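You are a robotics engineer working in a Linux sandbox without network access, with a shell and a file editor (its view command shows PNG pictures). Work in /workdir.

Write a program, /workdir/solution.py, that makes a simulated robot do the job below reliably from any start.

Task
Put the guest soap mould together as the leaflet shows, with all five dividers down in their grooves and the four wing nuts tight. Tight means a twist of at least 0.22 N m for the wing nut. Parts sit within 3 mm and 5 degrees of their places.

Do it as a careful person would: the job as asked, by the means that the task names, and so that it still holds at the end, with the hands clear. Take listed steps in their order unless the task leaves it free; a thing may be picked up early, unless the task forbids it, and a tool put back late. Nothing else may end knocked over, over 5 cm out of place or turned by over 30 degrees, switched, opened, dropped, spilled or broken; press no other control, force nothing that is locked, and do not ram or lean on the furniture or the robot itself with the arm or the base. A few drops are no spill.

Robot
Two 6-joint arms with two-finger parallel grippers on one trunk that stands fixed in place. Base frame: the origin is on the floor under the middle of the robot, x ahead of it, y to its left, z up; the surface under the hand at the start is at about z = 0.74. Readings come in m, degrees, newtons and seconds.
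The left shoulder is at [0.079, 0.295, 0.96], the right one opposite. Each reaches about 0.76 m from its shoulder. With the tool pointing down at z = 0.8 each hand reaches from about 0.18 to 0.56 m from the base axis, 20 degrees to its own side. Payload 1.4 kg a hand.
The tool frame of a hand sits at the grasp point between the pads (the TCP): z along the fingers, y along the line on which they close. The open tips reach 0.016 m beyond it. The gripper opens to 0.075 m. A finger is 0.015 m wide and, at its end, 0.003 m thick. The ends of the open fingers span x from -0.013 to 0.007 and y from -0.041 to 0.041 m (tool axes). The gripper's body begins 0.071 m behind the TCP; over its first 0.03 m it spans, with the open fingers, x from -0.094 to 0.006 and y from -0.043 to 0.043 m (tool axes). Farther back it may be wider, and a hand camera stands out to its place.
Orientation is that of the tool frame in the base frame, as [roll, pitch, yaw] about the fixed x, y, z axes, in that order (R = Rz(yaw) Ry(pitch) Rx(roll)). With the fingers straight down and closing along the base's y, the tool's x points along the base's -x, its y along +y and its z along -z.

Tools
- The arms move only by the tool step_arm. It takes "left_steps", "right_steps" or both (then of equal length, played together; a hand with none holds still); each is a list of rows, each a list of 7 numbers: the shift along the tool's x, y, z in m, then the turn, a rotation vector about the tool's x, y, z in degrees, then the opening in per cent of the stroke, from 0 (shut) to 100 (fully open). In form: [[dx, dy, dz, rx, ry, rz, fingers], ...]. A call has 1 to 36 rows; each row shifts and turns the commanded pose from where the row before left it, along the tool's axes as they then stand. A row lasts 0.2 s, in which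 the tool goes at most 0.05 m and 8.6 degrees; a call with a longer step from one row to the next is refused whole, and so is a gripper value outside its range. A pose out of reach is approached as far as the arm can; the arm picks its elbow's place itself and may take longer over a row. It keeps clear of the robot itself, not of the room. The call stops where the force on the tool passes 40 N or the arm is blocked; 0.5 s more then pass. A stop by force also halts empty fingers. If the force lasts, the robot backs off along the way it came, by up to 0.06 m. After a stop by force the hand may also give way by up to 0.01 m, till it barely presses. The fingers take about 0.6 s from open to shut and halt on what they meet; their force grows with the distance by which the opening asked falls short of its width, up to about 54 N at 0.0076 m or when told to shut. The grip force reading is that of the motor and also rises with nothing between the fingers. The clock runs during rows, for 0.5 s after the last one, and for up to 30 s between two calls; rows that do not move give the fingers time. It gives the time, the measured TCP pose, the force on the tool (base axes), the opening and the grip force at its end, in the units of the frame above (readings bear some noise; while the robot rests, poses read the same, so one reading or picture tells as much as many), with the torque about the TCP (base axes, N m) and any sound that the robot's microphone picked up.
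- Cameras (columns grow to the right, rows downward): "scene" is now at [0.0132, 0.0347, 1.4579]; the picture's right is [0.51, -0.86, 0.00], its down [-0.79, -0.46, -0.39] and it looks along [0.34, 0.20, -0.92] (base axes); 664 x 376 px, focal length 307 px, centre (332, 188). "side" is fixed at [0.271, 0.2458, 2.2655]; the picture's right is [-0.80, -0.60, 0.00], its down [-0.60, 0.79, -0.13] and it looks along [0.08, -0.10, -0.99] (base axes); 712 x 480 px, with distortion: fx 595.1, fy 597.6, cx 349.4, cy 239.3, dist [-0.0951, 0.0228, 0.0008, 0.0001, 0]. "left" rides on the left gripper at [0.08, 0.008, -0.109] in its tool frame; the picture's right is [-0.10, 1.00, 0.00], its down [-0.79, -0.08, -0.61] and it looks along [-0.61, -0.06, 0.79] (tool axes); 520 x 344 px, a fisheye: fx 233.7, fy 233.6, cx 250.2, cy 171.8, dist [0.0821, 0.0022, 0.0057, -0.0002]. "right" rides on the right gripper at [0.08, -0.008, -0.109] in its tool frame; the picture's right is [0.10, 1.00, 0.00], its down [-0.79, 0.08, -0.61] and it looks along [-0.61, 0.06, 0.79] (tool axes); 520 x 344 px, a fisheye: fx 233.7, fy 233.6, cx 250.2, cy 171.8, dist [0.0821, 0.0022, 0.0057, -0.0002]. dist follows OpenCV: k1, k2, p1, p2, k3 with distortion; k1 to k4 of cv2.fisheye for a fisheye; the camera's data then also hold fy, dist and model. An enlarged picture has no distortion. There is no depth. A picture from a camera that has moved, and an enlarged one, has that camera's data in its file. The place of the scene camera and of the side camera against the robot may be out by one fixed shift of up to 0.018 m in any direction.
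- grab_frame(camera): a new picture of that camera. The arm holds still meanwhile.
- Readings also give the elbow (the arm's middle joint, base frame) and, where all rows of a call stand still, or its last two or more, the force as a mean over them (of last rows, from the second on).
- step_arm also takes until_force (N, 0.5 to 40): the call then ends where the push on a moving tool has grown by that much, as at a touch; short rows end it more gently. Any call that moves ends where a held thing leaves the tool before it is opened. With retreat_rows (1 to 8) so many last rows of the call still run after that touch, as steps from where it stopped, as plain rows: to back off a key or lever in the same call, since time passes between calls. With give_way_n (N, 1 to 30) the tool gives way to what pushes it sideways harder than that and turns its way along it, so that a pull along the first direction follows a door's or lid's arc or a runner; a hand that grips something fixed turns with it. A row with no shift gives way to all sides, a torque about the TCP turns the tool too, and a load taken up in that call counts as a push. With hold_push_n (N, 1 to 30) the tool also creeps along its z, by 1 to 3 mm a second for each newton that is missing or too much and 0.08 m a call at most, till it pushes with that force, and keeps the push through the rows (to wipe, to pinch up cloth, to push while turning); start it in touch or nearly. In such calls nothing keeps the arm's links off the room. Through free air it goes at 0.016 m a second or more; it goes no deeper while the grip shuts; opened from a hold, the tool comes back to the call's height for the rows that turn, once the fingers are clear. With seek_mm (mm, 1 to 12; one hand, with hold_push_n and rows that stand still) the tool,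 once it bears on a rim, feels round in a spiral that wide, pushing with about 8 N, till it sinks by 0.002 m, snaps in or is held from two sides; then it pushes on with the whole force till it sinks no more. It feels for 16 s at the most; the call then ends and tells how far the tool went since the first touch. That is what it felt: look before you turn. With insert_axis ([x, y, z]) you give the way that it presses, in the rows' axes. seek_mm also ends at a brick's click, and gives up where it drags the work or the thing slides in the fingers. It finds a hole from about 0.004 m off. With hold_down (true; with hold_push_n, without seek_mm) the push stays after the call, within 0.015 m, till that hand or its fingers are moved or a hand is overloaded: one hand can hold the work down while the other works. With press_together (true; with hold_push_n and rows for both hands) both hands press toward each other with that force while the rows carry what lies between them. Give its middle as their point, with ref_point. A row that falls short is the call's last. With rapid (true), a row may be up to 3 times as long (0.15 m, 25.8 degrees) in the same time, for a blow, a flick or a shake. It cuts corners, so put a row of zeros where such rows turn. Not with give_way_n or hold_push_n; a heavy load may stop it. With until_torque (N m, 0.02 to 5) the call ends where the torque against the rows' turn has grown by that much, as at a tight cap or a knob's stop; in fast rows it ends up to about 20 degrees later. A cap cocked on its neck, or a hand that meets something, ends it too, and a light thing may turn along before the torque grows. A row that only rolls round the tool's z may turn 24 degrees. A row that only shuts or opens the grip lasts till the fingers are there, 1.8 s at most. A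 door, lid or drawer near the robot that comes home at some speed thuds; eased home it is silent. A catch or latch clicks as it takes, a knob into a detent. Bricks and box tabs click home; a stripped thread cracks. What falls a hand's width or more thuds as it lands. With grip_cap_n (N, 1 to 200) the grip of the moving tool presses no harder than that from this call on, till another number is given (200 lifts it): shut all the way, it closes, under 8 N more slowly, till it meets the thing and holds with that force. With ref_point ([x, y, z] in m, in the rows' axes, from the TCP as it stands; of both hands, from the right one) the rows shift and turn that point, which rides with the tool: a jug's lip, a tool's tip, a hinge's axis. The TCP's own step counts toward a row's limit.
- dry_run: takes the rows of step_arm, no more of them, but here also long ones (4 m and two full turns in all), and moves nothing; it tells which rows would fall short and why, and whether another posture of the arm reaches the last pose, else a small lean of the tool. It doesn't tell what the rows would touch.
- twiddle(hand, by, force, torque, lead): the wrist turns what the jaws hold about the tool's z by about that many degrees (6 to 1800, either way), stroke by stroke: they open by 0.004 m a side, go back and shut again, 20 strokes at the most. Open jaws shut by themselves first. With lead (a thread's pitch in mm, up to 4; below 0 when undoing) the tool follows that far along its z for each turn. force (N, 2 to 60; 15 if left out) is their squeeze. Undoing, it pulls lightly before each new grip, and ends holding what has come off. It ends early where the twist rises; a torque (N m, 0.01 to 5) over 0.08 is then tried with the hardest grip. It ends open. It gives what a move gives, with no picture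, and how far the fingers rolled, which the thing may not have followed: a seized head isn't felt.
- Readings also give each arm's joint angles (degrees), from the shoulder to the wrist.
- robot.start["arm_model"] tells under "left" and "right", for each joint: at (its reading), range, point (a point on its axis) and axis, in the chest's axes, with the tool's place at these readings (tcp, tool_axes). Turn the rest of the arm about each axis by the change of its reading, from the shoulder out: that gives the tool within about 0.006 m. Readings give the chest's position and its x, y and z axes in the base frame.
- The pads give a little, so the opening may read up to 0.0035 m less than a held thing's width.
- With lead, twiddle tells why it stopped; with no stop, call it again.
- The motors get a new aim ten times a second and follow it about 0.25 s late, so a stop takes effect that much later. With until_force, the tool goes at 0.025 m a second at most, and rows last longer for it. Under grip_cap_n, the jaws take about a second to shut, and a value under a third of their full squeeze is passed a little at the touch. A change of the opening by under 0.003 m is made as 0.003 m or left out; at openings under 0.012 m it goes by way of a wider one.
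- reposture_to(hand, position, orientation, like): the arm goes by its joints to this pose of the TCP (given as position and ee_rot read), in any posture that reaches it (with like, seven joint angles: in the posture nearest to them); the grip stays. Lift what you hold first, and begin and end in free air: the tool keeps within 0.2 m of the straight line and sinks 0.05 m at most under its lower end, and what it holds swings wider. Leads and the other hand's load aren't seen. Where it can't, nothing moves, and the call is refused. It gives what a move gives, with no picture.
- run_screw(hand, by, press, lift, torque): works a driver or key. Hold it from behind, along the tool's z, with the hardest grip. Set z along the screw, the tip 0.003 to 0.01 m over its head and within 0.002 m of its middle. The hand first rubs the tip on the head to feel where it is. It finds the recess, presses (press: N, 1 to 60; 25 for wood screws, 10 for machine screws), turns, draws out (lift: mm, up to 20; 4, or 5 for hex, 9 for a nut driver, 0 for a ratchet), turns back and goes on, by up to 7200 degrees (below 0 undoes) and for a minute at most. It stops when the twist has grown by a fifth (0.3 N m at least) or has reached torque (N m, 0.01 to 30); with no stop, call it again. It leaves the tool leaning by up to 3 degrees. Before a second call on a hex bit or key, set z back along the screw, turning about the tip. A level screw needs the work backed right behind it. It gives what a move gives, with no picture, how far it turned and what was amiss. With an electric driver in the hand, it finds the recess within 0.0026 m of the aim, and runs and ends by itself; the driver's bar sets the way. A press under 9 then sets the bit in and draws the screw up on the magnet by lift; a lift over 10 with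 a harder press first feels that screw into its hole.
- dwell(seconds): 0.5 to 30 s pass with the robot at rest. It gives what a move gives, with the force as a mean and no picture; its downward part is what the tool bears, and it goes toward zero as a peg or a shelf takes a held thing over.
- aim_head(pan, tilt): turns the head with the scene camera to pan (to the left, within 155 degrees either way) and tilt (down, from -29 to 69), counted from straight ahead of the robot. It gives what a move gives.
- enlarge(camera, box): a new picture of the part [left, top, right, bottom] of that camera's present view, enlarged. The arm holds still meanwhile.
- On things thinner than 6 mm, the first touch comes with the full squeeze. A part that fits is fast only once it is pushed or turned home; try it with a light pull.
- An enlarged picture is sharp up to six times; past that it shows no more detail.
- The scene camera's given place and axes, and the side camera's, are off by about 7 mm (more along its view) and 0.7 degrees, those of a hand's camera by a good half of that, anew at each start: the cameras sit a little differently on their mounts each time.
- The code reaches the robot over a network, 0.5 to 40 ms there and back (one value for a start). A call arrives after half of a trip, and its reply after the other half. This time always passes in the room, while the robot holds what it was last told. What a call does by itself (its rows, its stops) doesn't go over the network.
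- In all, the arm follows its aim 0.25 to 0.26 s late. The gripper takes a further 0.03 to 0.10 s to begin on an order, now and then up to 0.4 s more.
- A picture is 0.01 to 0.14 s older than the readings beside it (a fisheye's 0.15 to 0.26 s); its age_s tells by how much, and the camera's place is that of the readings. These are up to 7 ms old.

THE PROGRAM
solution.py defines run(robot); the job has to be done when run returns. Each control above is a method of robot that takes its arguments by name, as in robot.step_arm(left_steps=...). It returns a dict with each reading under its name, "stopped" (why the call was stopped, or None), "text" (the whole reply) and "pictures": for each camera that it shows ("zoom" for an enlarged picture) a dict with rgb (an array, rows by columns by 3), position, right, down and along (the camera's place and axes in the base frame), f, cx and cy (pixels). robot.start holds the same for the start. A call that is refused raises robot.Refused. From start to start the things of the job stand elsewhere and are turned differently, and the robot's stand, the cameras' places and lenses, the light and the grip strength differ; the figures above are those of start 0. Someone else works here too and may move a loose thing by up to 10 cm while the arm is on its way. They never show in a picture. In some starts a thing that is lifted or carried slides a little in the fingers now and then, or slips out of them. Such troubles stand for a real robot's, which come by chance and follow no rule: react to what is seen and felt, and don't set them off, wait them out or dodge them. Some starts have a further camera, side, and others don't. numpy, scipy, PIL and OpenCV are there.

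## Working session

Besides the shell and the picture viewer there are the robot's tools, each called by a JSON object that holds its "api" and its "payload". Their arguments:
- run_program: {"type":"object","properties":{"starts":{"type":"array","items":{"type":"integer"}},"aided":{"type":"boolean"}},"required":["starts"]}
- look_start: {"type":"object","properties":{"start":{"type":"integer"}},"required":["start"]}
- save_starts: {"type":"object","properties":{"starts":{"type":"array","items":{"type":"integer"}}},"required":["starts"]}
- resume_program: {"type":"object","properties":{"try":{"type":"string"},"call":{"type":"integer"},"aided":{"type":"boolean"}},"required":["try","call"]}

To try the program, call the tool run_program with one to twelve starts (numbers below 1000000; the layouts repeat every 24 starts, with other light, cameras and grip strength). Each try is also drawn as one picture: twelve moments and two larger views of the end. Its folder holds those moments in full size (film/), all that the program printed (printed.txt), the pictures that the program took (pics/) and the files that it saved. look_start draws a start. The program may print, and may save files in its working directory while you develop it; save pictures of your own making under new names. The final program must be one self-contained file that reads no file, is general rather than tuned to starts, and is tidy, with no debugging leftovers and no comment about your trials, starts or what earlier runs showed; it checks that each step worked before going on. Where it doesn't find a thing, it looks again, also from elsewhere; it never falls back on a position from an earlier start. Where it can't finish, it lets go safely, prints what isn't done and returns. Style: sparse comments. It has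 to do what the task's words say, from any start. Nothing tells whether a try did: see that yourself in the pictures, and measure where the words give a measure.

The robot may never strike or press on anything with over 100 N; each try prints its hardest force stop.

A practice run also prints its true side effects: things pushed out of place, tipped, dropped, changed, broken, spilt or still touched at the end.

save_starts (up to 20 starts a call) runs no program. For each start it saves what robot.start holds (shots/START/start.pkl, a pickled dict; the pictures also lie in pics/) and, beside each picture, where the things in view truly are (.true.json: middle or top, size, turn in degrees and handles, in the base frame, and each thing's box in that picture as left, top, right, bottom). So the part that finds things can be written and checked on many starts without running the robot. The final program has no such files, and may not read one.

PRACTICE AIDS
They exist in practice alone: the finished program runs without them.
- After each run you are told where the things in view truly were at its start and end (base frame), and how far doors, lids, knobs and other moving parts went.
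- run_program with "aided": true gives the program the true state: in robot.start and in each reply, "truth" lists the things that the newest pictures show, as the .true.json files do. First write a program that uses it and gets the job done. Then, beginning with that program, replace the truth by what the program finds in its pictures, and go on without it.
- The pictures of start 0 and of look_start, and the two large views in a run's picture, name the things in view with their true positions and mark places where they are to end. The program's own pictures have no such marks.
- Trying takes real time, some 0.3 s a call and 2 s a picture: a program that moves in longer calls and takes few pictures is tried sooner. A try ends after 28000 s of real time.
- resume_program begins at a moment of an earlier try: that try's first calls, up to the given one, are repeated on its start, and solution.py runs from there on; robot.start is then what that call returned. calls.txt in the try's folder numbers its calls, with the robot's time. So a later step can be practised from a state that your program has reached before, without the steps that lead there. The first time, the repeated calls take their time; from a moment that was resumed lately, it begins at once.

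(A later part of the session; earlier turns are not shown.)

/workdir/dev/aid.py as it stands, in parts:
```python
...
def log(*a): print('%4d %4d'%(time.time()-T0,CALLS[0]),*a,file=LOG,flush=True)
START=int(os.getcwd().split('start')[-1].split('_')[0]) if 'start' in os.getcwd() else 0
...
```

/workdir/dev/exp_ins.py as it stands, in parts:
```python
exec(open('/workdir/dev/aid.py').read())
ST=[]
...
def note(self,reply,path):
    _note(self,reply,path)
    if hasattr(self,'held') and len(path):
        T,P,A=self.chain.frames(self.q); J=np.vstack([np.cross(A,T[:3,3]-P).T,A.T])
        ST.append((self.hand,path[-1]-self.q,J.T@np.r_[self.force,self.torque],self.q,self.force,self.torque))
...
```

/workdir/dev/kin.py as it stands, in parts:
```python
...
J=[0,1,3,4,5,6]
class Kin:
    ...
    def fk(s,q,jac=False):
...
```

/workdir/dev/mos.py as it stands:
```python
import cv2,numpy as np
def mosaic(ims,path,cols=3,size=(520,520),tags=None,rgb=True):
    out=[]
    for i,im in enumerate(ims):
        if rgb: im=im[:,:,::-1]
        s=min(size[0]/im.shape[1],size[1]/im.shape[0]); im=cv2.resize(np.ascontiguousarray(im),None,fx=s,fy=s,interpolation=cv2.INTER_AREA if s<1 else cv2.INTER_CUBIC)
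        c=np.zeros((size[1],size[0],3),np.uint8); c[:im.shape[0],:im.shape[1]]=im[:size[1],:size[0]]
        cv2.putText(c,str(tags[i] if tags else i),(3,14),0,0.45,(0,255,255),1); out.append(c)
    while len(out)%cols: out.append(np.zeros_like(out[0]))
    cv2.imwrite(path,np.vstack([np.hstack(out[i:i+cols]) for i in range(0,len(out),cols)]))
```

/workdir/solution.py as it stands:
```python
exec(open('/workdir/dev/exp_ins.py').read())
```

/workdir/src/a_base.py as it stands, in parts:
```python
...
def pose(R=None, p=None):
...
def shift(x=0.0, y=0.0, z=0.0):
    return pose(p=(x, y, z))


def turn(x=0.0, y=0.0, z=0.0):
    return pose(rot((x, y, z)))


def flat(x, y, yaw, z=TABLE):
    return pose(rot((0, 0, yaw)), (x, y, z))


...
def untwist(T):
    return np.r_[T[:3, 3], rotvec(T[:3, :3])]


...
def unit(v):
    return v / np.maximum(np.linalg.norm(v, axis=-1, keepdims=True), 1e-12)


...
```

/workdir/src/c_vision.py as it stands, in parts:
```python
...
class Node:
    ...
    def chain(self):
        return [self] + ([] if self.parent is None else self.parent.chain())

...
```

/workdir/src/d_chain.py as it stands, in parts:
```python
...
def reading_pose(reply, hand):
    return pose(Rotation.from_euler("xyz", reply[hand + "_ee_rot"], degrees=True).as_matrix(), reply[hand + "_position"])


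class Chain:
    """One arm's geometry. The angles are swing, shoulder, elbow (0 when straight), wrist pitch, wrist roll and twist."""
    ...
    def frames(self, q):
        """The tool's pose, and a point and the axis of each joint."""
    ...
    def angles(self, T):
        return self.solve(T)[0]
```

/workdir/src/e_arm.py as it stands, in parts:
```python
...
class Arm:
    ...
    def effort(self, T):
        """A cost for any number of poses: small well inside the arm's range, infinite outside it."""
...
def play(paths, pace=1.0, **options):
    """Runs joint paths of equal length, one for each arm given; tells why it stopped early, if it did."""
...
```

```bash
cd /workdir; for r in 009 010 011 013 014 015 016; do echo == $r; ls runs/${r}_start0 | tr '\n' ' '; echo; head -c 1500 runs/${r}_start0/solution.py; done; cat dev/an2.py
```

```text
== 009
calls.txt film film.png out.pkl pics printed.txt solution.py 
import sys,pickle
sys.path.insert(0,'/workdir/dev')
from kin import *
def run(robot):
    L=SimpleArm(robot,'left'); out=[]
    def shot(A,tag):
        p=robot.grab_frame(camera=A.h)['pictures'][A.h]; out.append((tag,A.last,p))
        pickle.dump(out,open('out.pkl','wb'))
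    L.go(pose(downR(0),[0.38,0.237,0.93])); L.go(pose(downR(0),[0.38,0.237,0.85])); shot(L,'above')
    L.go(pose(downR(0),[0.38,0.237,0.79])); shot(L,'low')
    L.g=0; r=L.rows([L.cmd]*5); print(r['left_gripper_width'],r['left_grip_force']); shot(L,'grip')
    for i in range(1,9):
        r=L.go(pose(downR(0),[0.38+0.012*i,0.237,0.79])); print(r['left_position'],r['left_force'],r['left_torque'],r['stopped'])
    shot(L,'dragged')
    L.g=100; L.rows([L.cmd]*4); L.go(pose(downR(0),[0.45,0.237,0.9])); shot(L,'end')
== 010
calls.txt film film.png pics printed.txt solution.py 
import sys,pickle
sys.path.insert(0,'/workdir/dev')
from kin import *
def run(robot):
    L=SimpleArm(robot,'left'); out=[]
    L.go(pose(downR(0),[0.38,0.237,0.93])); L.go(pose(downR(0),[0.38,0.237,0.85]))
    L.go(pose(downR(0),[0.38,0.237,0.79]))
    L.g=0; r=L.rows([L.cmd]*5)
    for i in range(1,9):
        r=L.go(pose(downR(0),[0.38-0.014*i,0.237-0.002*i,0.79]))
    L.g=100; L.rows([L.cmd]*4); L.go(pose(downR(0),[0.27,0.22,0.93]))
== 011
calls.txt film film.png pics printed.txt solution.py 
import sys,pickle
sys.path.insert(0,'/workdir/dev')
from kin import *
def run(robot):
    L=SimpleArm(robot,'left'); out=[]
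    R=downR(-1.57)
    L.go(pose(R,[0.39,0.02,0.93])); L.go(pose(R,[0.365,0.018,0.85]))
    L.go(pose(R,[0.365,0.018,0.79]))
    L.g=0; r=L.rows([L.cmd]*5); print(r['left_gripper_width'])
    for i in range(1,11):
        r=L.go(pose(R,[0.365-0.014*i,0.018,0.79])); print(r['left_position'],r['left_force'],r['left_gripper_width'])
    L.g=60; L.rows([L.cmd]*4); L.go(pose(R,[0.23,0.018,0.93]))
== 013
calls.txt film film.png pics printed.txt solution.py 
import sys,pickle,os
sys.path.insert(0,'/workdir/dev')
from kin import *
def run(robot):
    L=SimpleArm(robot,'left'); R=SimpleArm(robot,'right'); out=[]
    def to(A,T):
        q=A.K.ik(T,np.radians([0,30,70,80,90,0])); print(A.h,np.degrees(q).round(),np.abs(A.K.fk(q)-T).max().round(4))
        goq(A,q); return A.rows([A.cmd]*2)
    def look(A,tag,pts,half=50):
        r=robot.grab_frame(camera=A.h); p=r.pop('pictures')[A.h]; out.append((tag,r,p))
        for X in pts:
            u,v=project(p,np.array(X))[0]; u=np.clip(u,half,520-half); v=np.clip(v,half,344-half)
            out.append((tag,r,robot.enlarge(camera=A.h,box=[int(u-half),int(v-half),int(u+half),int(v+half)])['pictures']['zoom']))
    # right camera looks at the left hand
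    to(R,pose(downR(np.pi/2)@rotv([0,-np.radians(45),0]),[0.33,-0.10,0.90]))
    for yaw,g in ((0,100),(90,100),(90,20),(-90,100)):
        L.g=g; to(L,pose(downR(np.radians(yaw)),[0.33,0.10,0.92]))
        look(R,f'hand{yaw},{g}',[[0.33,0.10,0.95]],75)
        look(L,f'own{g}',[])
    L.g=100; to(L,pose(downR(0),[0.33,0.3,0.95]))
    to(R,pose(downR(np.pi/2)@rotv([0,-np.radians(25),0]),[0.29,-0.02,0.81]))
    look(R,'bar',[[0.31,0.045,0.745],[0.255,0.07,0.745],[0.35,0.01,0.75]])
    to(R,pose(downR(np.pi/2)@rotv([0,-np.radians(25),0]),[0.33,-0.15,0.81]))
    look(R,'nut',[[0.361,-0.067,0.745],[0.294,-0.086,0.745],[0.35,0.01,0.75]])
    to(R,pose(downR(0),[0.3,-0.3,0.9]))
    to(L,pose(downR(0),[0.22,0.15,0.9]))
    to(L,pose(downR(0)@rotv([== 014
calls.txt film film.png pics printed.txt solution.py 
import sys,pickle,os
sys.path.insert(0,'/workdir/dev')
from kin import *
def run(robot):
    L=SimpleArm(robot,'left'); out=[]
    q=L.K.ik(pose(downR(0.5),[0.38,0.2,0.90]),np.radians([0,30,70,80,90,0])); goq(L,q)
    for j in range(6):
        st=0.5 if j==5 else 0.35
        for d in [-4*st]+[st]*8+[-st]*8:
            q[j]+=np.radians(d); r=L.rows([L.K.fk(q)]*3); r.pop('pictures',0)
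            out.append((j,q.copy(),r,robot.grab_frame(camera='left')['pictures']['left']))
        q[j]+=np.radians(4*st)
    pickle.dump(({k:v for k,v in robot.start.items() if k!='pictures'},out),open('/workdir/data/hyst.pkl','wb'))
== 015
calls.txt film film.png pics printed.txt solution.py 
exec(open('/workdir/dev/lib.py').read())
from kin import SimpleArm
def run(robot):
    L=SimpleArm(robot,'left'); C=Chain(robot.start,'left'); out=[]
    F=np.array([.3,.8,.45,.4,.4,.45])*DEG; sg=np.array([1,1,-1,-1,1,1]); rng=np.random.default_rng(0)
    for P in ([0.40,0.1,0.88],[0.33,0.25,0.88]):
        T=pose(rot((0,0,0.8))@np.diag([-1.,1,-1]),P); L.go(T); q0=C.angles(T)
        for v in range(5):
            for k in range(10):
                q=q0+rng.uniform(-1,1,6)*0.4*DEG; c=q+sg*F
                if v==0: path=[c-sg*(2*F+1*DEG)]*2+[c]
                if v==1: path=[c-sg*(2*F+0.5*DEG)]*2+[c]
                if v==2: path=[c-sg*(2*F+2*DEG)]*2+[c-sg*1.0*DEG,c]
                if v==3: path=[q+F*a*(-1)**i for i,a in enumerate(np.linspace(3,0.8,10))]+[q]
                if v==4: path=[q+F*a*(-1)**(i//2) for i,a in enumerate(np.repeat(np.linspace(2.2,0.9,7),2))]+[q]
                r=L.rows([C.pose(x) for x in path]); Tr=reading_pose(r,'left')
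                out.append(np.r_[v,(C.angles(Tr)-q)/DEG,(Tr[:3,3]-C.pose(q)[:3,3])/MM])
    out=np.array(out).reshape(-1,10,10)
    for o in out: print(int(o[0,0]),o[:,1:].mean(0),o[:,1:].std(0))
== 016
calls.txt film film.png pics printed.txt solution.py 
exec(open('/workdir/dev/lib.py').read())
from kin import SimpleArm
def run(robot):
    L=SimpleArm(robot,'left'); C=Chain(robot.start,'left'); out=[]
    F=np.array([.3,.8,.45,.4,.4,.45])*DEG; sg=np.array([1,1,-1,-1,1,1]); rng=np.random.default_rng(0)
    for P in ([0.40,0.1,0.88],[0.33,0.25,0.88]):
        T=pose(rot((0,0,0.8))@np.diag([-1.,1,-1]),P); L.go(T); q0=C.angles(T)
        for v in range(5):
            for k in range(10):
                q=q0+rng.uniform(-1,1,6)*0.4*DEG; c=q+sg*F
                if v==0: path=[c-sg*(2*F+1*DEG)]*2+[c]
                if v==1: path=[c-sg*(2*F+0.5*DEG)]*2+[c]
                if v==2: path=[c-sg*(2*F+1.5*DEG)]*2+[c-sg*0.8*DEG,c-sg*0.3*DEG,c]
                if v==3: path=[q+sg*F*a*(-1)**i for i,a in enumerate(np.linspace(3,0.8,10))]+[q]
                if v==4: path=[q+sg*F*a*(-1)**(i//2) for i,a in enumerate(np.repeat(np.linspace(2.2,0.9,7),2))]+[q]
                r=L.rows([C.pose(x) for x in path]); Tr=reading_pose(r,'left')
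                out.append(np.r_[v,(C.angles(Tr)-q)/DEG,(Tr[:3,3]-C.pose(q)[:3,3])/MM])
    out=np.array(out).reshape(-1,10,10)
    for o in out: print(int(o[0,0]),o[:,1:].mean(0),o[:,1:].std(0))
exec(open('/workdir/dev/lib.py').read())
from kin import Kin,qread
res=pickle.load(open('/workdir/data/handfits.pkl','rb'))
def feats(K,q,qc):
    T,Jm,P=K.fk(q,True)
    # gravity torque from point masses
    m=[(2,(P[1]+P[2])/2,1.2),(3,(P[2]+P[3])/2,0.9),(4,(P[3]+P[4])/2,0.45),(5,P[5],0.4),(6,T[:3,3]-T[:3,2]*0.09-T[:3,0]*0.03,0.7)]
    tau=np.array([sum(Jm[3:,i]@np.cross(c-P[i],[0,0,-9.81*w]) for k,c,w in m if k>i) for i in range(6)])
    base=np.zeros((6,6)); base[:3,:3]=np.eye(3); base[3:,3:]=np.eye(3); base[:3,3:]=np.cross(np.eye(3),T[:3,3]-P[0]).T
    R=np.kron(np.eye(2),T[:3,:3])
    return dict(off=(Jm,[2*DEG]*6),base=(base,sigmas(3,3,2,.2,.2,.3)),tool=(R,sigmas(1,1,1,.5,.5,.5)),sag=(Jm*tau,[0.5*DEG]*6),
                gain=(Jm*(q-np.radians([0,30,70,75,90,0])),[0.02]*6),back=(Jm*np.clip((qc-q)/(0.2*DEG),-1,1),[0.3*DEG]*6),sin=(np.hstack([Jm*np.sin(q),Jm*np.cos(q)]),[1*DEG]*12),sin2=(np.hstack([Jm*np.sin(2*q),Jm*np.cos(2*q)]),[0.5*DEG]*12),
                link=(np.hstack([np.array([np.r_[unit(P[i+1]-P[i]),0,0,0] for i in (1,2,3,4)]).T]),[2*MM]*4))
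for use in (['off','base','tool'],['off','base','tool','sag'],['off','base','tool','sag','gain'],['off','base','tool','sag','back'],['off','base','tool','sag','back','gain'],['off','base','tool','sag','back','sin'],['off','base','tool','sag','back','link','sin','sin2','gain']):
  print(use); RR=[]
  for s,(st,out,mount) in res.items():
    for h in HANDS:
        K=Kin(st,h); A=[];y=[];W=[]
        for hh,cmd,r,T,cov,n,tot in out:
            if hh!=h or n<0.6*tot or n<300: continue
            Tr=read_pose(r,h); q=K.ik(Tr,qread(r,h)); F=feats(K,q,K.ik(cmd,q))
            A.append(np.hstack([F[k][0]*F[k][1] for k in use])); y.append(np.r_[T[:3,3]-Tr[:3,3],rotvec(T[:3,:3]@Tr[:3,:3].T)])
        A=np.array(A);y=np.array(y); w=1/sigmas(.7,.7,.7,.2,.2,.2); Aw=(A*w[:,None]).reshape(-1,A.shape[2])
        x=np.linalg.solve(Aw.T@Aw+np.eye(Aw.shape[1]),Aw.T@(y*w).ravel()); e=(y-A@x)/U; RR.append(e)
        if len(use)==5 and 'back' in use:
            x=x*np.concatenate([F[k][1] for k in use]); print(s,h,len(y),'raw',(y/U).mean(0).round(1),'off',x[:6]/DEG,'sag',x[18:24]/DEG,'back',x[24:]/DEG)
  print('   rms',np.vstack(RR).std(0))
```

```bash
cd /workdir; python3 - <<'E'
exec(open('dev/lib.py').read())
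from kin import *
st,out=pickle.load(open('data/hyst.pkl','rb'))
C=Chain(st,'left'); K=Kin(st,'left')
for i,(j,qc,r,p) in enumerate(out):
    q=C.angles(reading_pose(r,'left')); qa=C.angles(K.fk(qc))
    T,P,A=C.frames(q); J=np.vstack([np.cross(A,T[:3,3]-P).T,A.T])
    F=np.r_[r.get('left_mean force',r['left_force']),r['left_torque']]
    if j in(0,1,2,3) and i%17 not in (3,5,7,11,13,15): print(j,(qa-q)/DEG,J.T@F,F)
print(r['text'])
E
```

```text
0 [ 0.36  0.52  0.3  -0.4  -0.03 -0.19] [-0.01 -0.21 -0.19 -0.01  0.05 -0.02] [ 0.15 -0.11  0.67 -0.02  0.01  0.01]
0 [ 0.06  0.38  0.3  -0.41 -0.16 -0.13] [-0.03 -0.04  0.05  0.07  0.01  0.02] [-0.32  0.04  0.16  0.   -0.01 -0.01]
0 [-0.1   0.31  0.3  -0.41 -0.09 -0.04] [ 0.04  0.03  0.21  0.17 -0.05  0.05] [-0.68  0.38  0.02  0.01 -0.01 -0.02]
0 [-0.26  0.24  0.21 -0.1  -0.09 -0.01] [ 0.14 -0.19 -0.22 -0.05 -0.01  0.01] [ 0.45  0.32  0.61 -0.03  0.03 -0.01]
0 [-0.11  0.1   0.15 -0.05 -0.08  0.04] [ 0.12 -0.13 -0.11  0.01 -0.01 -0.  ] [ 0.19  0.27  0.46 -0.02  0.03  0.01]
0 [-0.3   0.23 -0.1   0.08 -0.08  0.05] [ 0.07  0.05  0.11  0.09 -0.04 -0.01] [-0.23  0.23 -0.03  0.02  0.02  0.02]
0 [-0.02  0.23 -0.1   0.08 -0.09 -0.01] [ 0.04 -0.15 -0.11  0.02  0.01 -0.02] [0.09 0.02 0.51 0.   0.02 0.02]
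0 [ 0.12  0.22 -0.13  0.12 -0.09 -0.03] [-0.06 -0.08 -0.07 -0.03  0.08 -0.03] [ 0.01 -0.24  0.17 -0.04 -0.01  0.02]
0 [ 0.22  0.25 -0.2   0.16 -0.09 -0.03] [-0.13  0.15  0.28  0.12  0.04  0.02] [-0.79 -0.13 -0.46 -0.01 -0.04 -0.01]
0 [ 0.21  0.19 -0.12  0.13 -0.09 -0.04] [-0.05  0.03  0.2   0.15  0.04  0.02] [-0.71  0.06 -0.02 -0.03 -0.01  0.  ]
0 [ 0.11  0.14 -0.01  0.02 -0.01 -0.04] [-0.09 -0.09 -0.12 -0.06  0.08 -0.05] [ 0.14 -0.41  0.22 -0.01 -0.01  0.03]
1 [-0.32 -1.12 -0.01 -0.05  0.06  0.04] [ 0.25  0.1  -0.19 -0.26 -0.11  0.  ] [ 1.12  0.47 -0.52 -0.02  0.   -0.01]
1 [-0.26 -0.77 -0.01 -0.05  0.06 -0.01] [ 0.06  0.15  0.04 -0.08 -0.05 -0.02] [ 0.22  0.05 -0.56  0.01 -0.02  0.02]
1 [-0.24 -0.5  -0.01  0.1  -0.02 -0.08] [ 0.25 -0.12 -0.46 -0.32 -0.1  -0.01] [ 1.58  0.32  0.22  0.01  0.03 -0.01]
1 [-0.23  0.23 -0.1   0.16 -0.02 -0.08] [ 0.03 -0.21 -0.39 -0.23 -0.02 -0.02] [ 0.91 -0.17  0.42  0.02 -0.03 -0.01]
1 [-0.18  0.55  0.09 -0.15 -0.06 -0.13] [ 0.17  0.03  0.3   0.27 -0.08  0.04] [-0.88  0.76  0.16  0.    0.02  0.01]
1 [-0.06  0.38 -0.06 -0.13  0.01 -0.01] [ 0.01 -0.03  0.38  0.38 -0.02  0.07] [-1.43  0.55  0.41 -0.01  0.   -0.02]
1 [-0.1   0.05 -0.06 -0.08 -0.06 -0.06] [ 0.04  0.14  0.25  0.13 -0.01  0.02] [-0.53  0.28 -0.33 -0.03  0.01  0.  ]
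1 [-0.1  -0.26 -0.08  0.11 -0.01 -0.05] [ 0.16 -0.14 -0.48 -0.37 -0.06 -0.02] [ 1.5   0.08  0.06 -0.01 -0.02 -0.01]
1 [-0.1  -1.    0.06 -0.12  0.   -0.06] [ 0.16  0.19 -0.02 -0.18 -0.1   0.02] [ 0.64  0.38 -0.8  -0.01 -0.02 -0.02]
1 [-0.15 -1.02 -0.02 -0.02 -0.05 -0.1 ] [ 0.03  0.13 -0.03 -0.12 -0.02  0.  ] [ 0.44 -0.01 -0.51 -0.01  0.   -0.01]
1 [-0.14 -1.14  0.06 -0.04 -0.02 -0.09] [ 0.06  0.14 -0.18 -0.28 -0.01 -0.04] [ 1.02 -0.16 -0.68 -0.02 -0.01  0.01]
2 [-0.15  0.29 -0.45  0.11 -0.02 -0.1 ] [ 0.02  0.24  0.63  0.45 -0.09  0.07] [-1.65  0.61 -0.32  0.05  0.03 -0.01]
2 [-0.14  0.24 -0.05  0.11 -0.02 -0.09] [-0.01 -0.1  -0.24 -0.14  0.03 -0.01] [ 0.67 -0.21  0.24 -0.01  0.02 -0.01]
2 [-0.11  0.26  0.24  0.08  0.05 -0.06] [ 0.04 -0.03  0.07  0.11 -0.03  0.01] [-0.25  0.21  0.24  0.02  0.03  0.  ]
2 [-0.14  0.27  0.11  0.18 -0.04 -0.09] [ 0.14 -0.25 -0.42 -0.2  -0.06 -0.04] [1.   0.05 0.64 0.04 0.   0.02]
2 [-0.11  0.24  0.25  0.07  0.01 -0.06] [ 0.05 -0.3  -0.43 -0.2  -0.02 -0.02] [ 0.86 -0.12  0.74  0.03 -0.02  0.  ]
2 [-0.08  0.32  0.18  0.12 -0.02 -0.03] [ 0.01 -0.29 -0.4  -0.16  0.02  0.01] [ 0.77 -0.12  0.79 -0.01  0.   -0.03]
2 [-0.06  0.31 -0.17  0.12 -0.02 -0.01] [ 0.16 -0.04 -0.04 -0.01 -0.07 -0.02] [ 0.11  0.38  0.1   0.01 -0.01  0.03]
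2 [-0.04  0.25 -0.19  0.01 -0.03  0.01] [-0.04  0.22  0.61  0.39  0.    0.09] [-1.69  0.51 -0.43 -0.04 -0.01 -0.03]
2 [-0.09  0.27 -0.35 -0.14 -0.06 -0.03] [-0.16  0.18  0.58  0.39  0.06  0.03] [-1.81  0.02 -0.31 -0.01 -0.02  0.01]
2 [-0.1   0.21 -0.3  -0.05 -0.04 -0.04] [-0.03  0.26  0.65  0.41 -0.03  0.07] [-1.78  0.48 -0.54  0.   -0.02 -0.01]
2 [-0.13  0.14 -0.1  -0.09 -0.02 -0.08] [ 0.02  0.19  0.44  0.27 -0.04  0.03] [-1.18  0.38 -0.43  0.   -0.02  0.01]
3 [-0.11  0.17  0.78 -0.72 -0.04 -0.07] [ 0.05 -0.3  -0.34 -0.06  0.02 -0.  ] [ 0.59 -0.01  0.99  0.    0.05 -0.01]
3 [-0.04  0.21  0.27 -0.18 -0.02  0.01] [ 0.11 -0.16 -0.42 -0.26  0.01 -0.02] [ 1.27 -0.03  0.37 -0.03  0.04 -0.01]
3 [-0.05  0.12  0.39 -0.14 -0.   -0.  ] [-0.06 -0.08 -0.04  0.01  0.08 -0.02] [-0.12 -0.18  0.22 -0.04 -0.01  0.01]
3 [-0.02  0.16  0.09  0.39  0.03  0.03] [ 0.07 -0.1  -0.09 -0.02 -0.03  0.03] [ 0.12  0.23  0.25 -0.01 -0.01 -0.02]
3 [-0.12  0.15  0.08  0.11 -0.05 -0.07] [-0.03  0.17  0.39  0.24 -0.01  0.04] [-1.02  0.26 -0.34 -0.01  0.   -0.01]
3 [-0.11  0.23 -0.02  0.55 -0.03 -0.06] [-0.09 -0.12 -0.27 -0.2   0.06  0.  ] [ 0.59 -0.38  0.13 -0.02 -0.04 -0.03]
3 [-0.08  0.23 -0.02  0.06 -0.02 -0.03] [ 0.07  0.14  0.38  0.26 -0.06  0.07] [-0.98  0.61 -0.23 -0.01  0.01 -0.03]
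3 [-0.05  0.15  0.09 -0.32 -0.02  0.  ] [ 0.07  0.09  0.19  0.1  -0.04 -0.  ] [-0.44  0.28 -0.24  0.   -0.01  0.02]
3 [-0.09  0.13  0.1  -0.52  0.02 -0.04] [ 0.02  0.06  0.3   0.23 -0.03  0.02] [-0.96  0.33 -0.03  0.01 -0.01  0.01]
3 [-0.07  0.13  0.1  -0.57  0.05 -0.02] [-0.03  0.24  0.56  0.37 -0.    0.02] [-1.47  0.3  -0.41  0.    0.02  0.02]
3 [-0.15  0.05  0.14 -0.67  0.01 -0.1 ] [-0.03  0.19  0.51  0.32 -0.    0.03] [-1.41  0.31 -0.38 -0.01 -0.01  0.01]
clock: 122.5
left_position: [0.3802, 0.2002, 0.9012]
left_ee_rot: [-179.7, 0.0, -152.6]
left_force: [-0.8, 0.8, -0.4]
left_mean force: [-0.35, 0.19, 0.12]
left_torque: [-0.03, -0.02, 0.01]
left_gripper_width: 0.0749
left_grip_force: 0.1
left_joint angles: [12.4, 22.9, 0.0, 95.1, 61.9, 89.8, 39.8]
left_elbow: [0.1801, 0.274, 1.203]
right_position: [0.2775, -0.4413, 1.014]
right_ee_rot: [-179.1, -0.2, 179.8]
right_force: [-0.6, -0.4, -0.8]
right_mean force: [0.07, -0.14, 0.07]
right_torque: [-0.01, 0.04, 0.0]
right_gripper_width: 0.0749
right_grip_force: 0.1
right_joint angles: [-27.9, 5.7, 0.0, 90.9, 83.2, 90.9, -27.7]
right_elbow: [0.1013, -0.322, 1.2229]
left joints allow a turn about the tool's z of: [160.0, -80.0]
chest position: [-0.0001, 0.0001, 0.96]
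chest axes: [[1.0, 0.0, 0.0], [0.0, 1.0, 0.0], [0.0, 0.0, 1.0]]
head pan, tilt: [30.4, 66.9]
```

```bash
cd /workdir; cat > solution.py <<'E'
exec(open('/workdir/dev/aid.py').read())
def run(robot):
  out=[]
  try:
    arms=[Arm(robot,h) for h in HANDS]; rng=np.random.default_rng(START)
    def go(paths,tag):
        play(dict(zip(arms,paths)))
        for a,p in zip(arms,paths): out.append((a.hand,tag,np.array(p),a.q.copy(),a.force.copy(),a.torque.copy(),a.reply['clock']))
    def dither(G,sh=2.2): go([[g+SWAY*a*(-1)**k for k,a in enumerate(np.linspace(sh,0.8,8))]+[g]*2 for g in G],'dither')
    dither([a.chain.angles(a.aim) for a in arms])
    for a in arms:
        T=shift(0.01,0,-0.01)@a.aim
        r=robot.reposture_to(hand=a.hand,position=[float(v) for v in T[:3,3]],orientation=[float(v) for v in Rotation.from_matrix(T[:3,:3]).as_euler('xyz',degrees=True)])
        a.aim=T; a.note(r,[]); log(r['text'][:1500], untwist(inv(T)@reading_pose(r,a.hand))/U)
    for k in range(22):
        G=[]; P=[]
        for a,s in zip(arms,(1,-1)):
            while True:
                r=rng.uniform(0.27,0.5); an=s*rng.uniform(-15,40)*DEG
                T=flat(*(a.chain.root[:2]+r*np.array([np.cos(an),np.sin(an)])),an+rng.uniform(-80,80)*DEG,0.89)@DOWN@turn(y=-rng.uniform(0,25)*DEG)
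                d=unit(rng.normal(size=3))*0.025*(1,1,0.5) if k%2 else UP*0.025
                if np.isfinite(a.effort(np.array([T,pose(p=d)@T]))).all(): break
            G.append(a.chain.angles(T)); P.append([a.chain.angles(pose(p=d*t)@T) for t in np.linspace(1,0,6)])
        go([[p[0]] for p in P],'travel'); go([p[1:] for p in P],'glide'); dither(G,2.2 if k%3 else 1.6)
  except Exception: log(traceback.format_exc())
  pickle.dump(({k:v for k,v in robot.start.items() if k!='pictures'},out),open('st.pkl','wb'))
E
```

```text
(no output)
```

{"api": "run_program", "payload": {"starts": [0,1,2,3]}}

```text
start 0: the program ran to its end; ended at 167 s after 69 calls; force stops 0; side effects: none; picture: runs/023_start0/film.png
truly, at the start (base frame, m): mould base middle [0.442, 0.121, 0.783], turned -95.0 degrees; long mould wall middle [0.577, 0.408, 0.761], turned 26.0 degrees; short mould wall middle [0.306, 0.439, 0.761], turned -172.0 degrees; clamp bar middle [0.252, 0.156, 0.747], turned -87.0 degrees; long mould wall middle [0.32, 0.311, 0.761], turned 173.0 degrees; short mould wall middle [0.288, 0.5, 0.761], turned 3.0 degrees; clamp bar middle [0.307, 0.13, 0.747], turned -89.0 degrees; long divider middle [0.501, -0.039, 0.771], turned -1.0 degrees; long divider middle [0.5, -0.074, 0.771], turned -1.0 degrees; short divider middle [0.5, -0.109, 0.771], turned -1.0 degrees; short divider middle [0.499, -0.144, 0.771], turned -1.0 degrees; short divider middle [0.499, -0.179, 0.771], turned -1.0 degrees; wing nut middle [0.361, -0.067, 0.749], turned 155.0 degrees; wing nut middle [0.355, -0.139, 0.749], turned -99.0 degrees; wing nut middle [0.581, 0.019, 0.749], turned -132.0 degrees; wing nut middle [0.294, -0.086, 0.749], turned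 -4.0 degrees
truly, at the end (base frame, m): mould base middle [0.442, 0.121, 0.783], turned -95.0 degrees; long mould wall middle [0.577, 0.408, 0.761], turned 26.0 degrees; short mould wall middle [0.306, 0.439, 0.761], turned -172.0 degrees; clamp bar middle [0.252, 0.156, 0.747], turned -87.0 degrees; long mould wall middle [0.32, 0.311, 0.761], turned 173.0 degrees; short mould wall middle [0.288, 0.5, 0.761], turned 3.0 degrees; clamp bar middle [0.307, 0.13, 0.747], turned -89.0 degrees; long divider middle [0.501, -0.039, 0.771], turned -1.0 degrees; long divider middle [0.5, -0.074, 0.771], turned -1.0 degrees; short divider middle [0.5, -0.109, 0.771], turned -1.0 degrees; short divider middle [0.499, -0.144, 0.771], turned -1.0 degrees; short divider middle [0.499, -0.179, 0.771], turned -1.0 degrees; wing nut middle [0.361, -0.067, 0.749], turned 155.0 degrees; wing nut middle [0.355, -0.139, 0.749], turned -99.0 degrees; wing nut middle [0.581, 0.019, 0.749], turned -132.0 degrees; wing nut middle [0.294, -0.086, 0.749], turned -4.0 degrees

start 1: the program ran to its end; ended at 156 s after 69 calls; force stops 0; side effects: none; picture: runs/023_start1/film.png
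truly, at the start (base frame, m): mould base middle [0.564, 0.087, 0.783], turned 92.0 degrees; long mould wall middle [0.42, 0.265, 0.761], turned -178.0 degrees; short mould wall middle [0.335, 0.435, 0.761], turned -73.0 degrees; clamp bar middle [0.33, 0.109, 0.747], turned 99.0 degrees; long mould wall middle [0.535, 0.307, 0.761], turned 180.0 degrees; short mould wall middle [0.672, 0.401, 0.761], turned -88.0 degrees; clamp bar middle [0.407, 0.132, 0.747], turned -77.0 degrees; long divider middle [0.539, -0.121, 0.771], turned 2.0 degrees; long divider middle [0.54, -0.156, 0.771], turned 2.0 degrees; short divider middle [0.541, -0.191, 0.771], turned 2.0 degrees; short divider middle [0.542, -0.226, 0.771], turned 2.0 degrees; short divider middle [0.543, -0.261, 0.771], turned 2.0 degrees; wing nut middle [0.431, -0.076, 0.749], turned -50.0 degrees; wing nut middle [0.357, -0.051, 0.749], turned 69.0 degrees; wing nut middle [0.71, -0.075, 0.749], turned -23.0 degrees; wing nut middle [0.386, -0.199, 0.749], turned -77.0 degrees
truly, at the end (base frame, m): mould base middle [0.564, 0.087, 0.783], turned 92.0 degrees; long mould wall middle [0.42, 0.265, 0.761], turned -178.0 degrees; short mould wall middle [0.335, 0.435, 0.761], turned -73.0 degrees; clamp bar middle [0.33, 0.109, 0.747], turned 99.0 degrees; long mould wall middle [0.535, 0.307, 0.761], turned 180.0 degrees; short mould wall middle [0.672, 0.401, 0.761], turned -88.0 degrees; clamp bar middle [0.407, 0.132, 0.747], turned -77.0 degrees; long divider middle [0.539, -0.121, 0.771], turned 2.0 degrees; long divider middle [0.54, -0.156, 0.771], turned 2.0 degrees; short divider middle [0.541, -0.191, 0.771], turned 2.0 degrees; short divider middle [0.542, -0.226, 0.771], turned 2.0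 degrees; short divider middle [0.543, -0.261, 0.771], turned 2.0 degrees; wing nut middle [0.431, -0.076, 0.749], turned -50.0 degrees; wing nut middle [0.357, -0.051, 0.749], turned 69.0 degrees; wing nut middle [0.71, -0.075, 0.749], turned -23.0 degrees; wing nut middle [0.386, -0.199, 0.749], turned -77.0 degrees

start 2: the program ran to its end; ended at 167 s after 69 calls; force stops 0; side effects: none; picture: runs/023_start2/film.png
truly, at the start (base frame, m): mould base middle [0.484, 0.087, 0.783], turned 82.0 degrees; long mould wall middle [0.449, 0.258, 0.761], turned -177.0 degrees; short mould wall middle [0.371, 0.422, 0.761], turned 168.0 degrees; clamp bar middle [0.243, -0.068, 0.747], turned -93.0 degrees; long mould wall middle [0.42, 0.322, 0.761], turned 170.0 degrees; short mould wall middle [0.212, 0.289, 0.761], turned -86.0 degrees; clamp bar middle [0.313, 0.113, 0.747], turned -101.0 degrees; long divider middle [0.436, -0.12, 0.771], turned 23.0 degrees; long divider middle [0.449, -0.153, 0.771], turned 23.0 degrees; short divider middle [0.463, -0.185, 0.771], turned 23.0 degrees; short divider middle [0.477, -0.217, 0.771], turned 23.0 degrees; short divider middle [0.49, -0.249, 0.771], turned 23.0 degrees; wing nut middle [0.363, -0.241, 0.749], turned 96.0 degrees; wing nut middle [0.32, -0.106, 0.749], turned 104.0 degrees; wing nut middle [0.305, -0.159, 0.749], turned -120.0 degrees; wing nut middle [0.261, -0.24, 0.749], turned -97.0 degrees
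truly, at the end (base frame, m): mould base middle [0.484, 0.087, 0.783], turned 82.0 degrees; long mould wall middle [0.449, 0.258, 0.761], turned -177.0 degrees; short mould wall middle [0.371, 0.422, 0.761], turned 168.0 degrees; clamp bar middle [0.243, -0.068, 0.747], turned -93.0 degrees; long mould wall middle [0.42, 0.322, 0.761], turned 170.0 degrees; short mould wall middle [0.212, 0.289, 0.761], turned -86.0 degrees; clamp bar middle [0.313, 0.113, 0.747], turned -101.0 degrees; long divider middle [0.436, -0.12, 0.771], turned 23.0 degrees; long divider middle [0.449, -0.153, 0.771], turned 23.0 degrees; short divider middle [0.463, -0.185, 0.771], turned 23.0 degrees; short divider middle [0.477, -0.217, 0.771], turned 23.0 degrees; short divider middle [0.49, -0.249, 0.771], turned 23.0 degrees; wing nut middle [0.363, -0.241, 0.749], turned 96.0 degrees; wing nut middle [0.32, -0.106, 0.749], turned 104.0 degrees; wing nut middle [0.305, -0.159, 0.749], turned -120.0 degrees; wing nut middle [0.261, -0.24, 0.749], turned -97.0 degrees

start 3: the program ran to its end; ended at 163 s after 69 calls; force stops 0; side effects: none; picture: runs/023_start3/film.png
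truly, at the start (base frame, m): mould base middle [0.539, 0.166, 0.783], turned -85.0 degrees; long mould wall middle [0.507, 0.356, 0.761], turned 7.0 degrees; short mould wall middle [0.296, 0.401, 0.761], turned 95.0 degrees; clamp bar middle [0.282, 0.173, 0.747], turned -81.0 degrees; long mould wall middle [0.485, 0.407, 0.761], turned 180.0 degrees; short mould wall middle [0.389, 0.497, 0.761], turned -147.0 degrees; clamp bar middle [0.372, 0.183, 0.747], turned -88.0 degrees; long divider middle [0.552, -0.016, 0.771], turned 4.0 degrees; long divider middle [0.554, -0.051, 0.771], turned 4.0 degrees; short divider middle [0.556, -0.085, 0.771], turned 4.0 degrees; short divider middle [0.559, -0.12, 0.771], turned 4.0 degrees; short divider middle [0.561, -0.155, 0.771], turned 4.0 degrees; wing nut middle [0.31, -0.149, 0.749], turned -130.0 degrees; wing nut middle [0.267, -0.022, 0.749], turned 165.0 degrees; wing nut middle [0.365, -0.027, 0.749], turned -93.0 degrees; wing nut middle [0.386, -0.159, 0.749], turned 76.0 degrees
truly, at the end (base frame, m): mould base middle [0.539, 0.166, 0.783], turned -85.0 degrees; long mould wall middle [0.507, 0.356, 0.761], turned 7.0 degrees; short mould wall middle [0.296, 0.401, 0.761], turned 95.0 degrees; clamp bar middle [0.282, 0.173, 0.747], turned -81.0 degrees; long mould wall middle [0.485, 0.407, 0.761], turned 180.0 degrees; short mould wall middle [0.389, 0.497, 0.761], turned -147.0 degrees; clamp bar middle [0.372, 0.183, 0.747], turned -88.0 degrees; long divider middle [0.552, -0.016, 0.771], turned 4.0 degrees; long divider middle [0.554, -0.051, 0.771], turned 4.0 degrees; short divider middle [0.556, -0.085, 0.771], turned 4.0 degrees; short divider middle [0.559, -0.12, 0.771], turned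 4.0 degrees; short divider middle [0.561, -0.155, 0.771], turned 4.0 degrees; wing nut middle [0.31, -0.149, 0.749], turned -130.0 degrees; wing nut middle [0.267, -0.022, 0.749], turned 165.0 degrees; wing nut middle [0.365, -0.027, 0.749], turned -93.0 degrees; wing nut middle [0.386, -0.159, 0.749], turned 76.0 degrees
```

```bash
cd /workdir; grep -v "^left_\|^right_\|^chest\|^head" runs/023_start0/log.txt | head -20; cat > dev/an4.py <<'E'
exec(open('/workdir/dev/lib.py').read())
for s in range(4):
    st,out=pickle.load(open(f'/workdir/runs/023_start{s}/st.pkl','rb'))
    for h in HANDS:
        C=Chain(st,h); o=[x for x in out if x[0]==h][1:]
        D=np.array([(x[3]-x[2][-1])/DEG for x in o if x[1]=='dither']); Q=np.array([x[3] for x in o if x[1]=='dither'])
        X=np.array([(C.pose(x[3])[:3,3]-C.pose(x[2][-1])[:3,3])/MM for x in o if x[1]=='dither'])
        print(s,h,'dither mean',D.mean(0),'sd',D.std(0),'xyz',X.mean(0),X.std(0),'sd1.6',X[::3].std(0))
        for tag in('glide','travel'):
            G=np.array([(x[3]-x[2][-1])/DEG for x in o if x[1]==tag]); V=np.array([(x[2][-1]-(x[2][0] if tag=='glide' else p[3]))/DEG for p,x in zip([o[0]]+o,o) if x[1]==tag])
            G=G-D.mean(0); fr=[-(G[:,j]*np.sign(V[:,j]))[np.abs(V[:,j])>1.2] for j in range(6)]
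            print('    ',tag,'friction',np.array([f.mean() for f in fr]),'sd',np.array([f.std() for f in fr]))
        if s==0:
            for q,d,x in zip(Q,D,X): print('       ',(q/DEG).round(),d,x)
E
python3 dev/an4.py 2>&1 | grep -v Warn
```

```text
   2    0 clock: 3.7
   2    0 clock: 4.5
  print('    ',tag,'friction',np.array([f.mean() for f in fr]),'sd',np.array([f.std() for f in fr]))
  ret = ret.dtype.type(ret / rcount)
  ret = _var(a, axis=axis, dtype=dtype, out=out, ddof=ddof,
  arrmean = um.true_divide(arrmean, div, out=arrmean,
  ret = ret.dtype.type(ret / rcount)
0 left dither mean [-0.05  0.13 -0.02  0.19 -0.02 -0.04] sd [0.09 0.2  0.33 0.22 0.14 0.15] xyz [-0.63 -0.39 -0.76] [0.73 0.73 1.17] sd1.6 [0.6  0.52 1.24]
     glide friction [0.36 0.77 0.74 0.74  nan 0.39] sd [0.12 0.17 0.35 0.23  nan 0.14]
     travel friction [0.26 0.67 0.36 0.29 0.52 0.47] sd [0.15 0.29 0.4  0.32 0.14 0.15]
        [-6. 38. 62. 81.  0. 68.] [-0.14 -0.1   0.42 -0.22  0.03 -0.15] [-1.1  -1.02 -1.1 ]
        [ 41.  36.  64.  80.   0. -46.] [ 0.04 -0.14  0.33  0.15  0.05 -0.2 ] [-1.44 -1.28 -0.2 ]
        [ 21.  37.  62.  72.  -3. -18.] [-0.02  0.16  0.03  0.11 -0.02 -0.08] [-0.73 -0.43 -1.3 ]
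        [ 7. 33. 68. 70. 15. 58.] [-0.11  0.09  0.41 -0.16 -0.19 -0.29] [-1.68 -0.58 -2.5 ]
        [34. 18. 89. 61. 11. 43.] [-0.13 -0.17  0.32 -0.02  0.01  0.  ] [-0.74 -1.57 -0.4 ]
        [-13.  60.  22.  96.   2.  24.] [ 0.03  0.02  0.76  0.03 -0.05 -0.15] [-2.76  0.97 -3.1 ]
        [35. 19. 89. 70.  1. 20.] [-0.05  0.04  0.02  0.16 -0.07  0.19] [-0.69 -0.4  -0.2 ]
        [  7.  16.  95.  46.  -9. -19.] [-0.06  0.07 -0.11  0.01  0.02  0.06] [ 0.54 -0.36  0.1 ]
        [ 20.   5. 106.  62. -23. -72.] [ 0.06  0.14 -0.    0.1   0.03  0.13] [-0.75 -0.03 -0.7 ]
        [ 35.   6. 104.  61. -19. -64.] [-0.25  0.06  0.12  0.08 -0.17 -0.34] [-0.1  -1.26 -0.8 ]
        [-10.  42.  54.  84.  -0. -32.] [ 0.    0.03  0.    0.24 -0.06  0.14] [-1.04  0.5  -0.1 ]
        [-12.  46.  46.  78.   4.  24.] [-0.06  0.12  0.16  0.03 -0.2  -0.28] [-1.07  0.08 -1.6 ]
        [15. 45. 49. 78.  5. 32.] [-0.12  0.46 -0.14  0.16 -0.22 -0.1 ] [-0.54 -0.52 -2.9 ]
        [ 21.  34.  67.  77.  -3. -52.] [ 0.02  0.37 -0.55  0.51 -0.08 -0.1 ] [ 0.13  0.39 -0.1 ]
        [ 29.  19.  89.  71.  -3. -65.] [-0.06 -0.08 -0.16  0.22 -0.02  0.09] [ 0.07 -0.25  1.1 ]
        [ 41.  29.  75.  71.  -5. -42.] [ 0.03  0.6  -0.42  0.33  0.06 -0.  ] [ 0.06  0.06 -2.  ]
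        [ 36.  33.  68.  73. -18. -69.] [-0.05  0.14 -0.11  0.17 -0.17 -0.18] [-0.22 -0.03 -0.5 ]
        [-5. 28. 77. 54.  7. 16.] [ 0.12  0.47 -0.59  0.71  0.03  0.07] [-0.33  0.89 -1.  ]
        [ -4.  32.  70.  64.  -3. -12.] [-0.04  0.01 -0.29  0.24  0.46  0.22] [ 0.3  -1.49  1.2 ]
        [  8.   9. 100.  65.  17.  71.] [-0.14  0.05 -0.38  0.53  0.02  0.03] [-0.06 -0.84  1.3 ]
        [  3.  35.  64.  71.  -6. -32.] [ 0.06  0.31 -0.25  0.47  0.12  0.03] [-1.16  0.03 -1.1 ]
        [ 29.   1. 112.  43.   1.   2.] [-0.18  0.16 -0.07  0.33  0.02  0.08] [-0.52 -1.44 -0.8 ]
0 right dither mean [0.14 0.18 0.09 0.03 0.03 0.04] sd [0.1  0.17 0.24 0.23 0.12 0.14] xyz [-0.41  1.1  -1.64] [0.88 0.68 1.04] sd1.6 [0.7  0.73 0.99]
     glide friction [0.3  0.84 0.66 0.53  nan 0.47] sd [0.12 0.2  0.27 0.17  nan 0.21]
     travel friction [0.32 0.77 0.53 0.38 0.5  0.41] sd [0.11 0.29 0.31 0.22 0.15 0.16]
        [-35.  36.  63.  63.  -5. -17.] [ 0.14  0.19 -0.17  0.09  0.11 -0.1 ] [ 0.63  0.47 -0.7 ]
        [-32.  14.  95.  63.  -1.  -6.] [ 0.13  0.03  0.11 -0.13 -0.1  -0.02] [ 0.44  0.86 -0.6 ]
        [-39.  51.  37.  78.  -8. -29.] [-0.02  0.32  0.23  0.09  0.02 -0.07] [-1.47  0.89 -3.8 ]
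        [-36.  45.  48.  74.   5.  22.] [ 0.13 -0.13  0.83 -0.29 -0.05  0.04] [-1.12  2.34 -2.7 ]
        [-27.  10. 100.  65.  -4. -42.] [ 0.03  0.14 -0.02 -0.07  0.06  0.07] [ 0.17 -0.07 -0.6 ]
        [-12.  11. 100.  68.   1.  43.] [ 0.17  0.04  0.09  0.41 -0.1  -0.01] [-2.11  1.59 -0.3 ]
        [-35.  22.  86.  49.   4.   9.] [ 0.02 -0.08  0.11  0.14 -0.03  0.  ] [-0.72  0.81 -0.1 ]
        [-13.  27.  77.  69.  -7. -44.] [ 0.09  0.07  0.08  0.32  0.04 -0.06] [-1.71  0.83 -0.8 ]
        [-38.   2. 109.  66. -24. -82.] [ 0.06 -0.1   0.13  0.16  0.11 -0.21] [-0.97  0.69 -0.2 ]
        [ 1. 52. 36. 81. -1. -6.] [ 0.01  0.12  0.42 -0.06 -0.05 -0.  ] [-1.6   0.25 -2.8 ]
        [ -9.  45.  48.  86.  -1. -64.] [ 0.07  0.27 -0.18  0.06  0.09 -0.08] [ 0.31  0.18 -1.2 ]
        [-37.  20.  88.  70.   2.  40.] [ 0.33  0.24  0.21 -0.02  0.03  0.03] [-0.11  2.34 -2.1 ]
        [-17.  45.  48.  84.  -8. -71.] [ 0.24  0.23  0.28 -0.26  0.27  0.3 ] [-0.2   1.32 -2.9 ]
        [ -4.  55.  32.  94.  -0. -49.] [ 0.14  0.24  0.15  0.08 -0.08 -0.04] [-1.02  1.39 -2.4 ]
        [11. 48. 43. 79.  3. 18.] [ 0.11  0.13  0.16 -0.02  0.03  0.07] [-0.91  0.68 -1.7 ]
        [ -1.  29.  75.  75.  -8. -76.] [ 0.29  0.54 -0.17 -0.06  0.13  0.2 ] [ 0.45  1.6  -2.7 ]
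        [ 2. 44. 50. 77. 14. 57.] [ 0.14  0.43 -0.26  0.18 -0.08  0.23] [-0.02  1.51 -2.2 ]
        [-10.  24.  82.  65.  23.  68.] [ 0.12  0.48 -0.27  0.15 -0.13 -0.17] [ 0.38  1.09 -2.  ]
        [11. 45. 49. 68. -0. -0.] [ 0.07  0.3  -0.02  0.02 -0.   -0.01] [-0.49  0.53 -2.4 ]
        [-37.  18.  91.  54. -16. -42.] [ 0.28  0.06  0.31 -0.67  0.14  0.3 ] [ 1.58  0.82 -1.5 ]
        [-28.  26.  78.  70.  13.  64.] [ 0.24  0.1  -0.09  0.33 -0.03  0.03] [-0.07  2.02 -0.3 ]
        [-30.  21.  86.  58.  -4. -16.] [0.35 0.27 0.07 0.16 0.35 0.31] [-0.53  2.07 -2.1 ]
1 left dither mean [-0.05  0.25 -0.13  0.11 -0.06 -0.12] sd [0.09 0.17 0.21 0.15 0.09 0.17] xyz [-0.   -0.18 -0.92] [0.83 0.56 0.95] sd1.6 [0.94 0.4  1.22]
     glide friction [0.3  0.8  0.58 0.46  nan 0.45] sd [0.13 0.18 0.24 0.19  nan 0.18]
     travel friction [0.29 0.61 0.54 0.39 0.33 0.3 ] sd [0.13 0.25 0.21 0.27 0.13 0.16]
1 right dither mean [ 0.1  -0.07  0.42 -0.21  0.06  0.06] sd [0.1  0.21 0.37 0.22 0.12 0.13] xyz [-0.95  0.7  -1.3 ] [0.86 0.62 0.91] sd1.6 [0.87 0.84 1.1 ]
     glide friction [0.24 0.78 0.63 0.49  nan 0.34] sd [0.07 0.37 0.53 0.32  nan 0.15]
     travel friction [0.27 0.71 0.67 0.32 0.42 0.4 ] sd [0.16 0.35 0.36 0.3  0.2  0.2 ]
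2 left dither mean [ 0.04  0.33 -0.43  0.36 -0.03  0.14] sd [0.1  0.21 0.36 0.23 0.11 0.17] xyz [ 0.17  0.59 -0.29] [1.04 0.64 0.95] sd1.6 [1.   0.71 0.77]
     glide friction [0.28 0.82 0.47 0.34  nan 0.5 ] sd [0.1  0.23 0.39 0.31  nan 0.11]
     travel friction [0.24 0.74 0.64 0.48 0.44 0.38] sd [0.12 0.35 0.46 0.34 0.14 0.12]
2 right dither mean [ 0.08  0.08 -0.07  0.09  0.    0.05] sd [0.11 0.09 0.22 0.21 0.1  0.12] xyz [ 0.11  0.55 -0.19] [0.71 0.67 1.09] sd1.6 [0.53 0.6  0.92]
     glide friction [0.2  0.66 0.69 0.6   nan 0.43] sd [0.07 0.21 0.25 0.25  nan 0.09]
     travel friction [0.24 0.69 0.49 0.36 0.4  0.49] sd [0.18 0.24 0.29 0.25 0.17 0.23]
3 left dither mean [-0.17  0.06  0.26 -0.09 -0.02 -0.16] sd [0.12 0.14 0.19 0.17 0.1  0.13] xyz [-0.82 -1.28 -1.58] [0.62 0.65 1.  ] sd1.6 [0.63 0.54 1.23]
     glide friction [0.25 0.74 0.53 0.45  nan 0.43] sd [0.05 0.19 0.19 0.15  nan 0.13]
     travel friction [0.25 0.77 0.62 0.41 0.35 0.34] sd [0.11 0.27 0.29 0.23 0.18 0.15]
3 right dither mean [-0.1   0.07  0.29 -0.18 -0.07 -0.15] sd [0.09 0.13 0.2  0.22 0.11 0.16] xyz [-0.87 -0.29 -1.69] [0.64 0.66 1.08] sd1.6 [0.78 0.71 1.44]
     glide friction [0.36 0.69 0.42 0.42  nan 0.57] sd [0.07 0.15 0.44 0.36  nan 0.08]
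     travel friction [0.21 0.86 0.6  0.45 0.35 0.51] sd [0.11 0.32 0.59 0.4  0.14 0.16]
```

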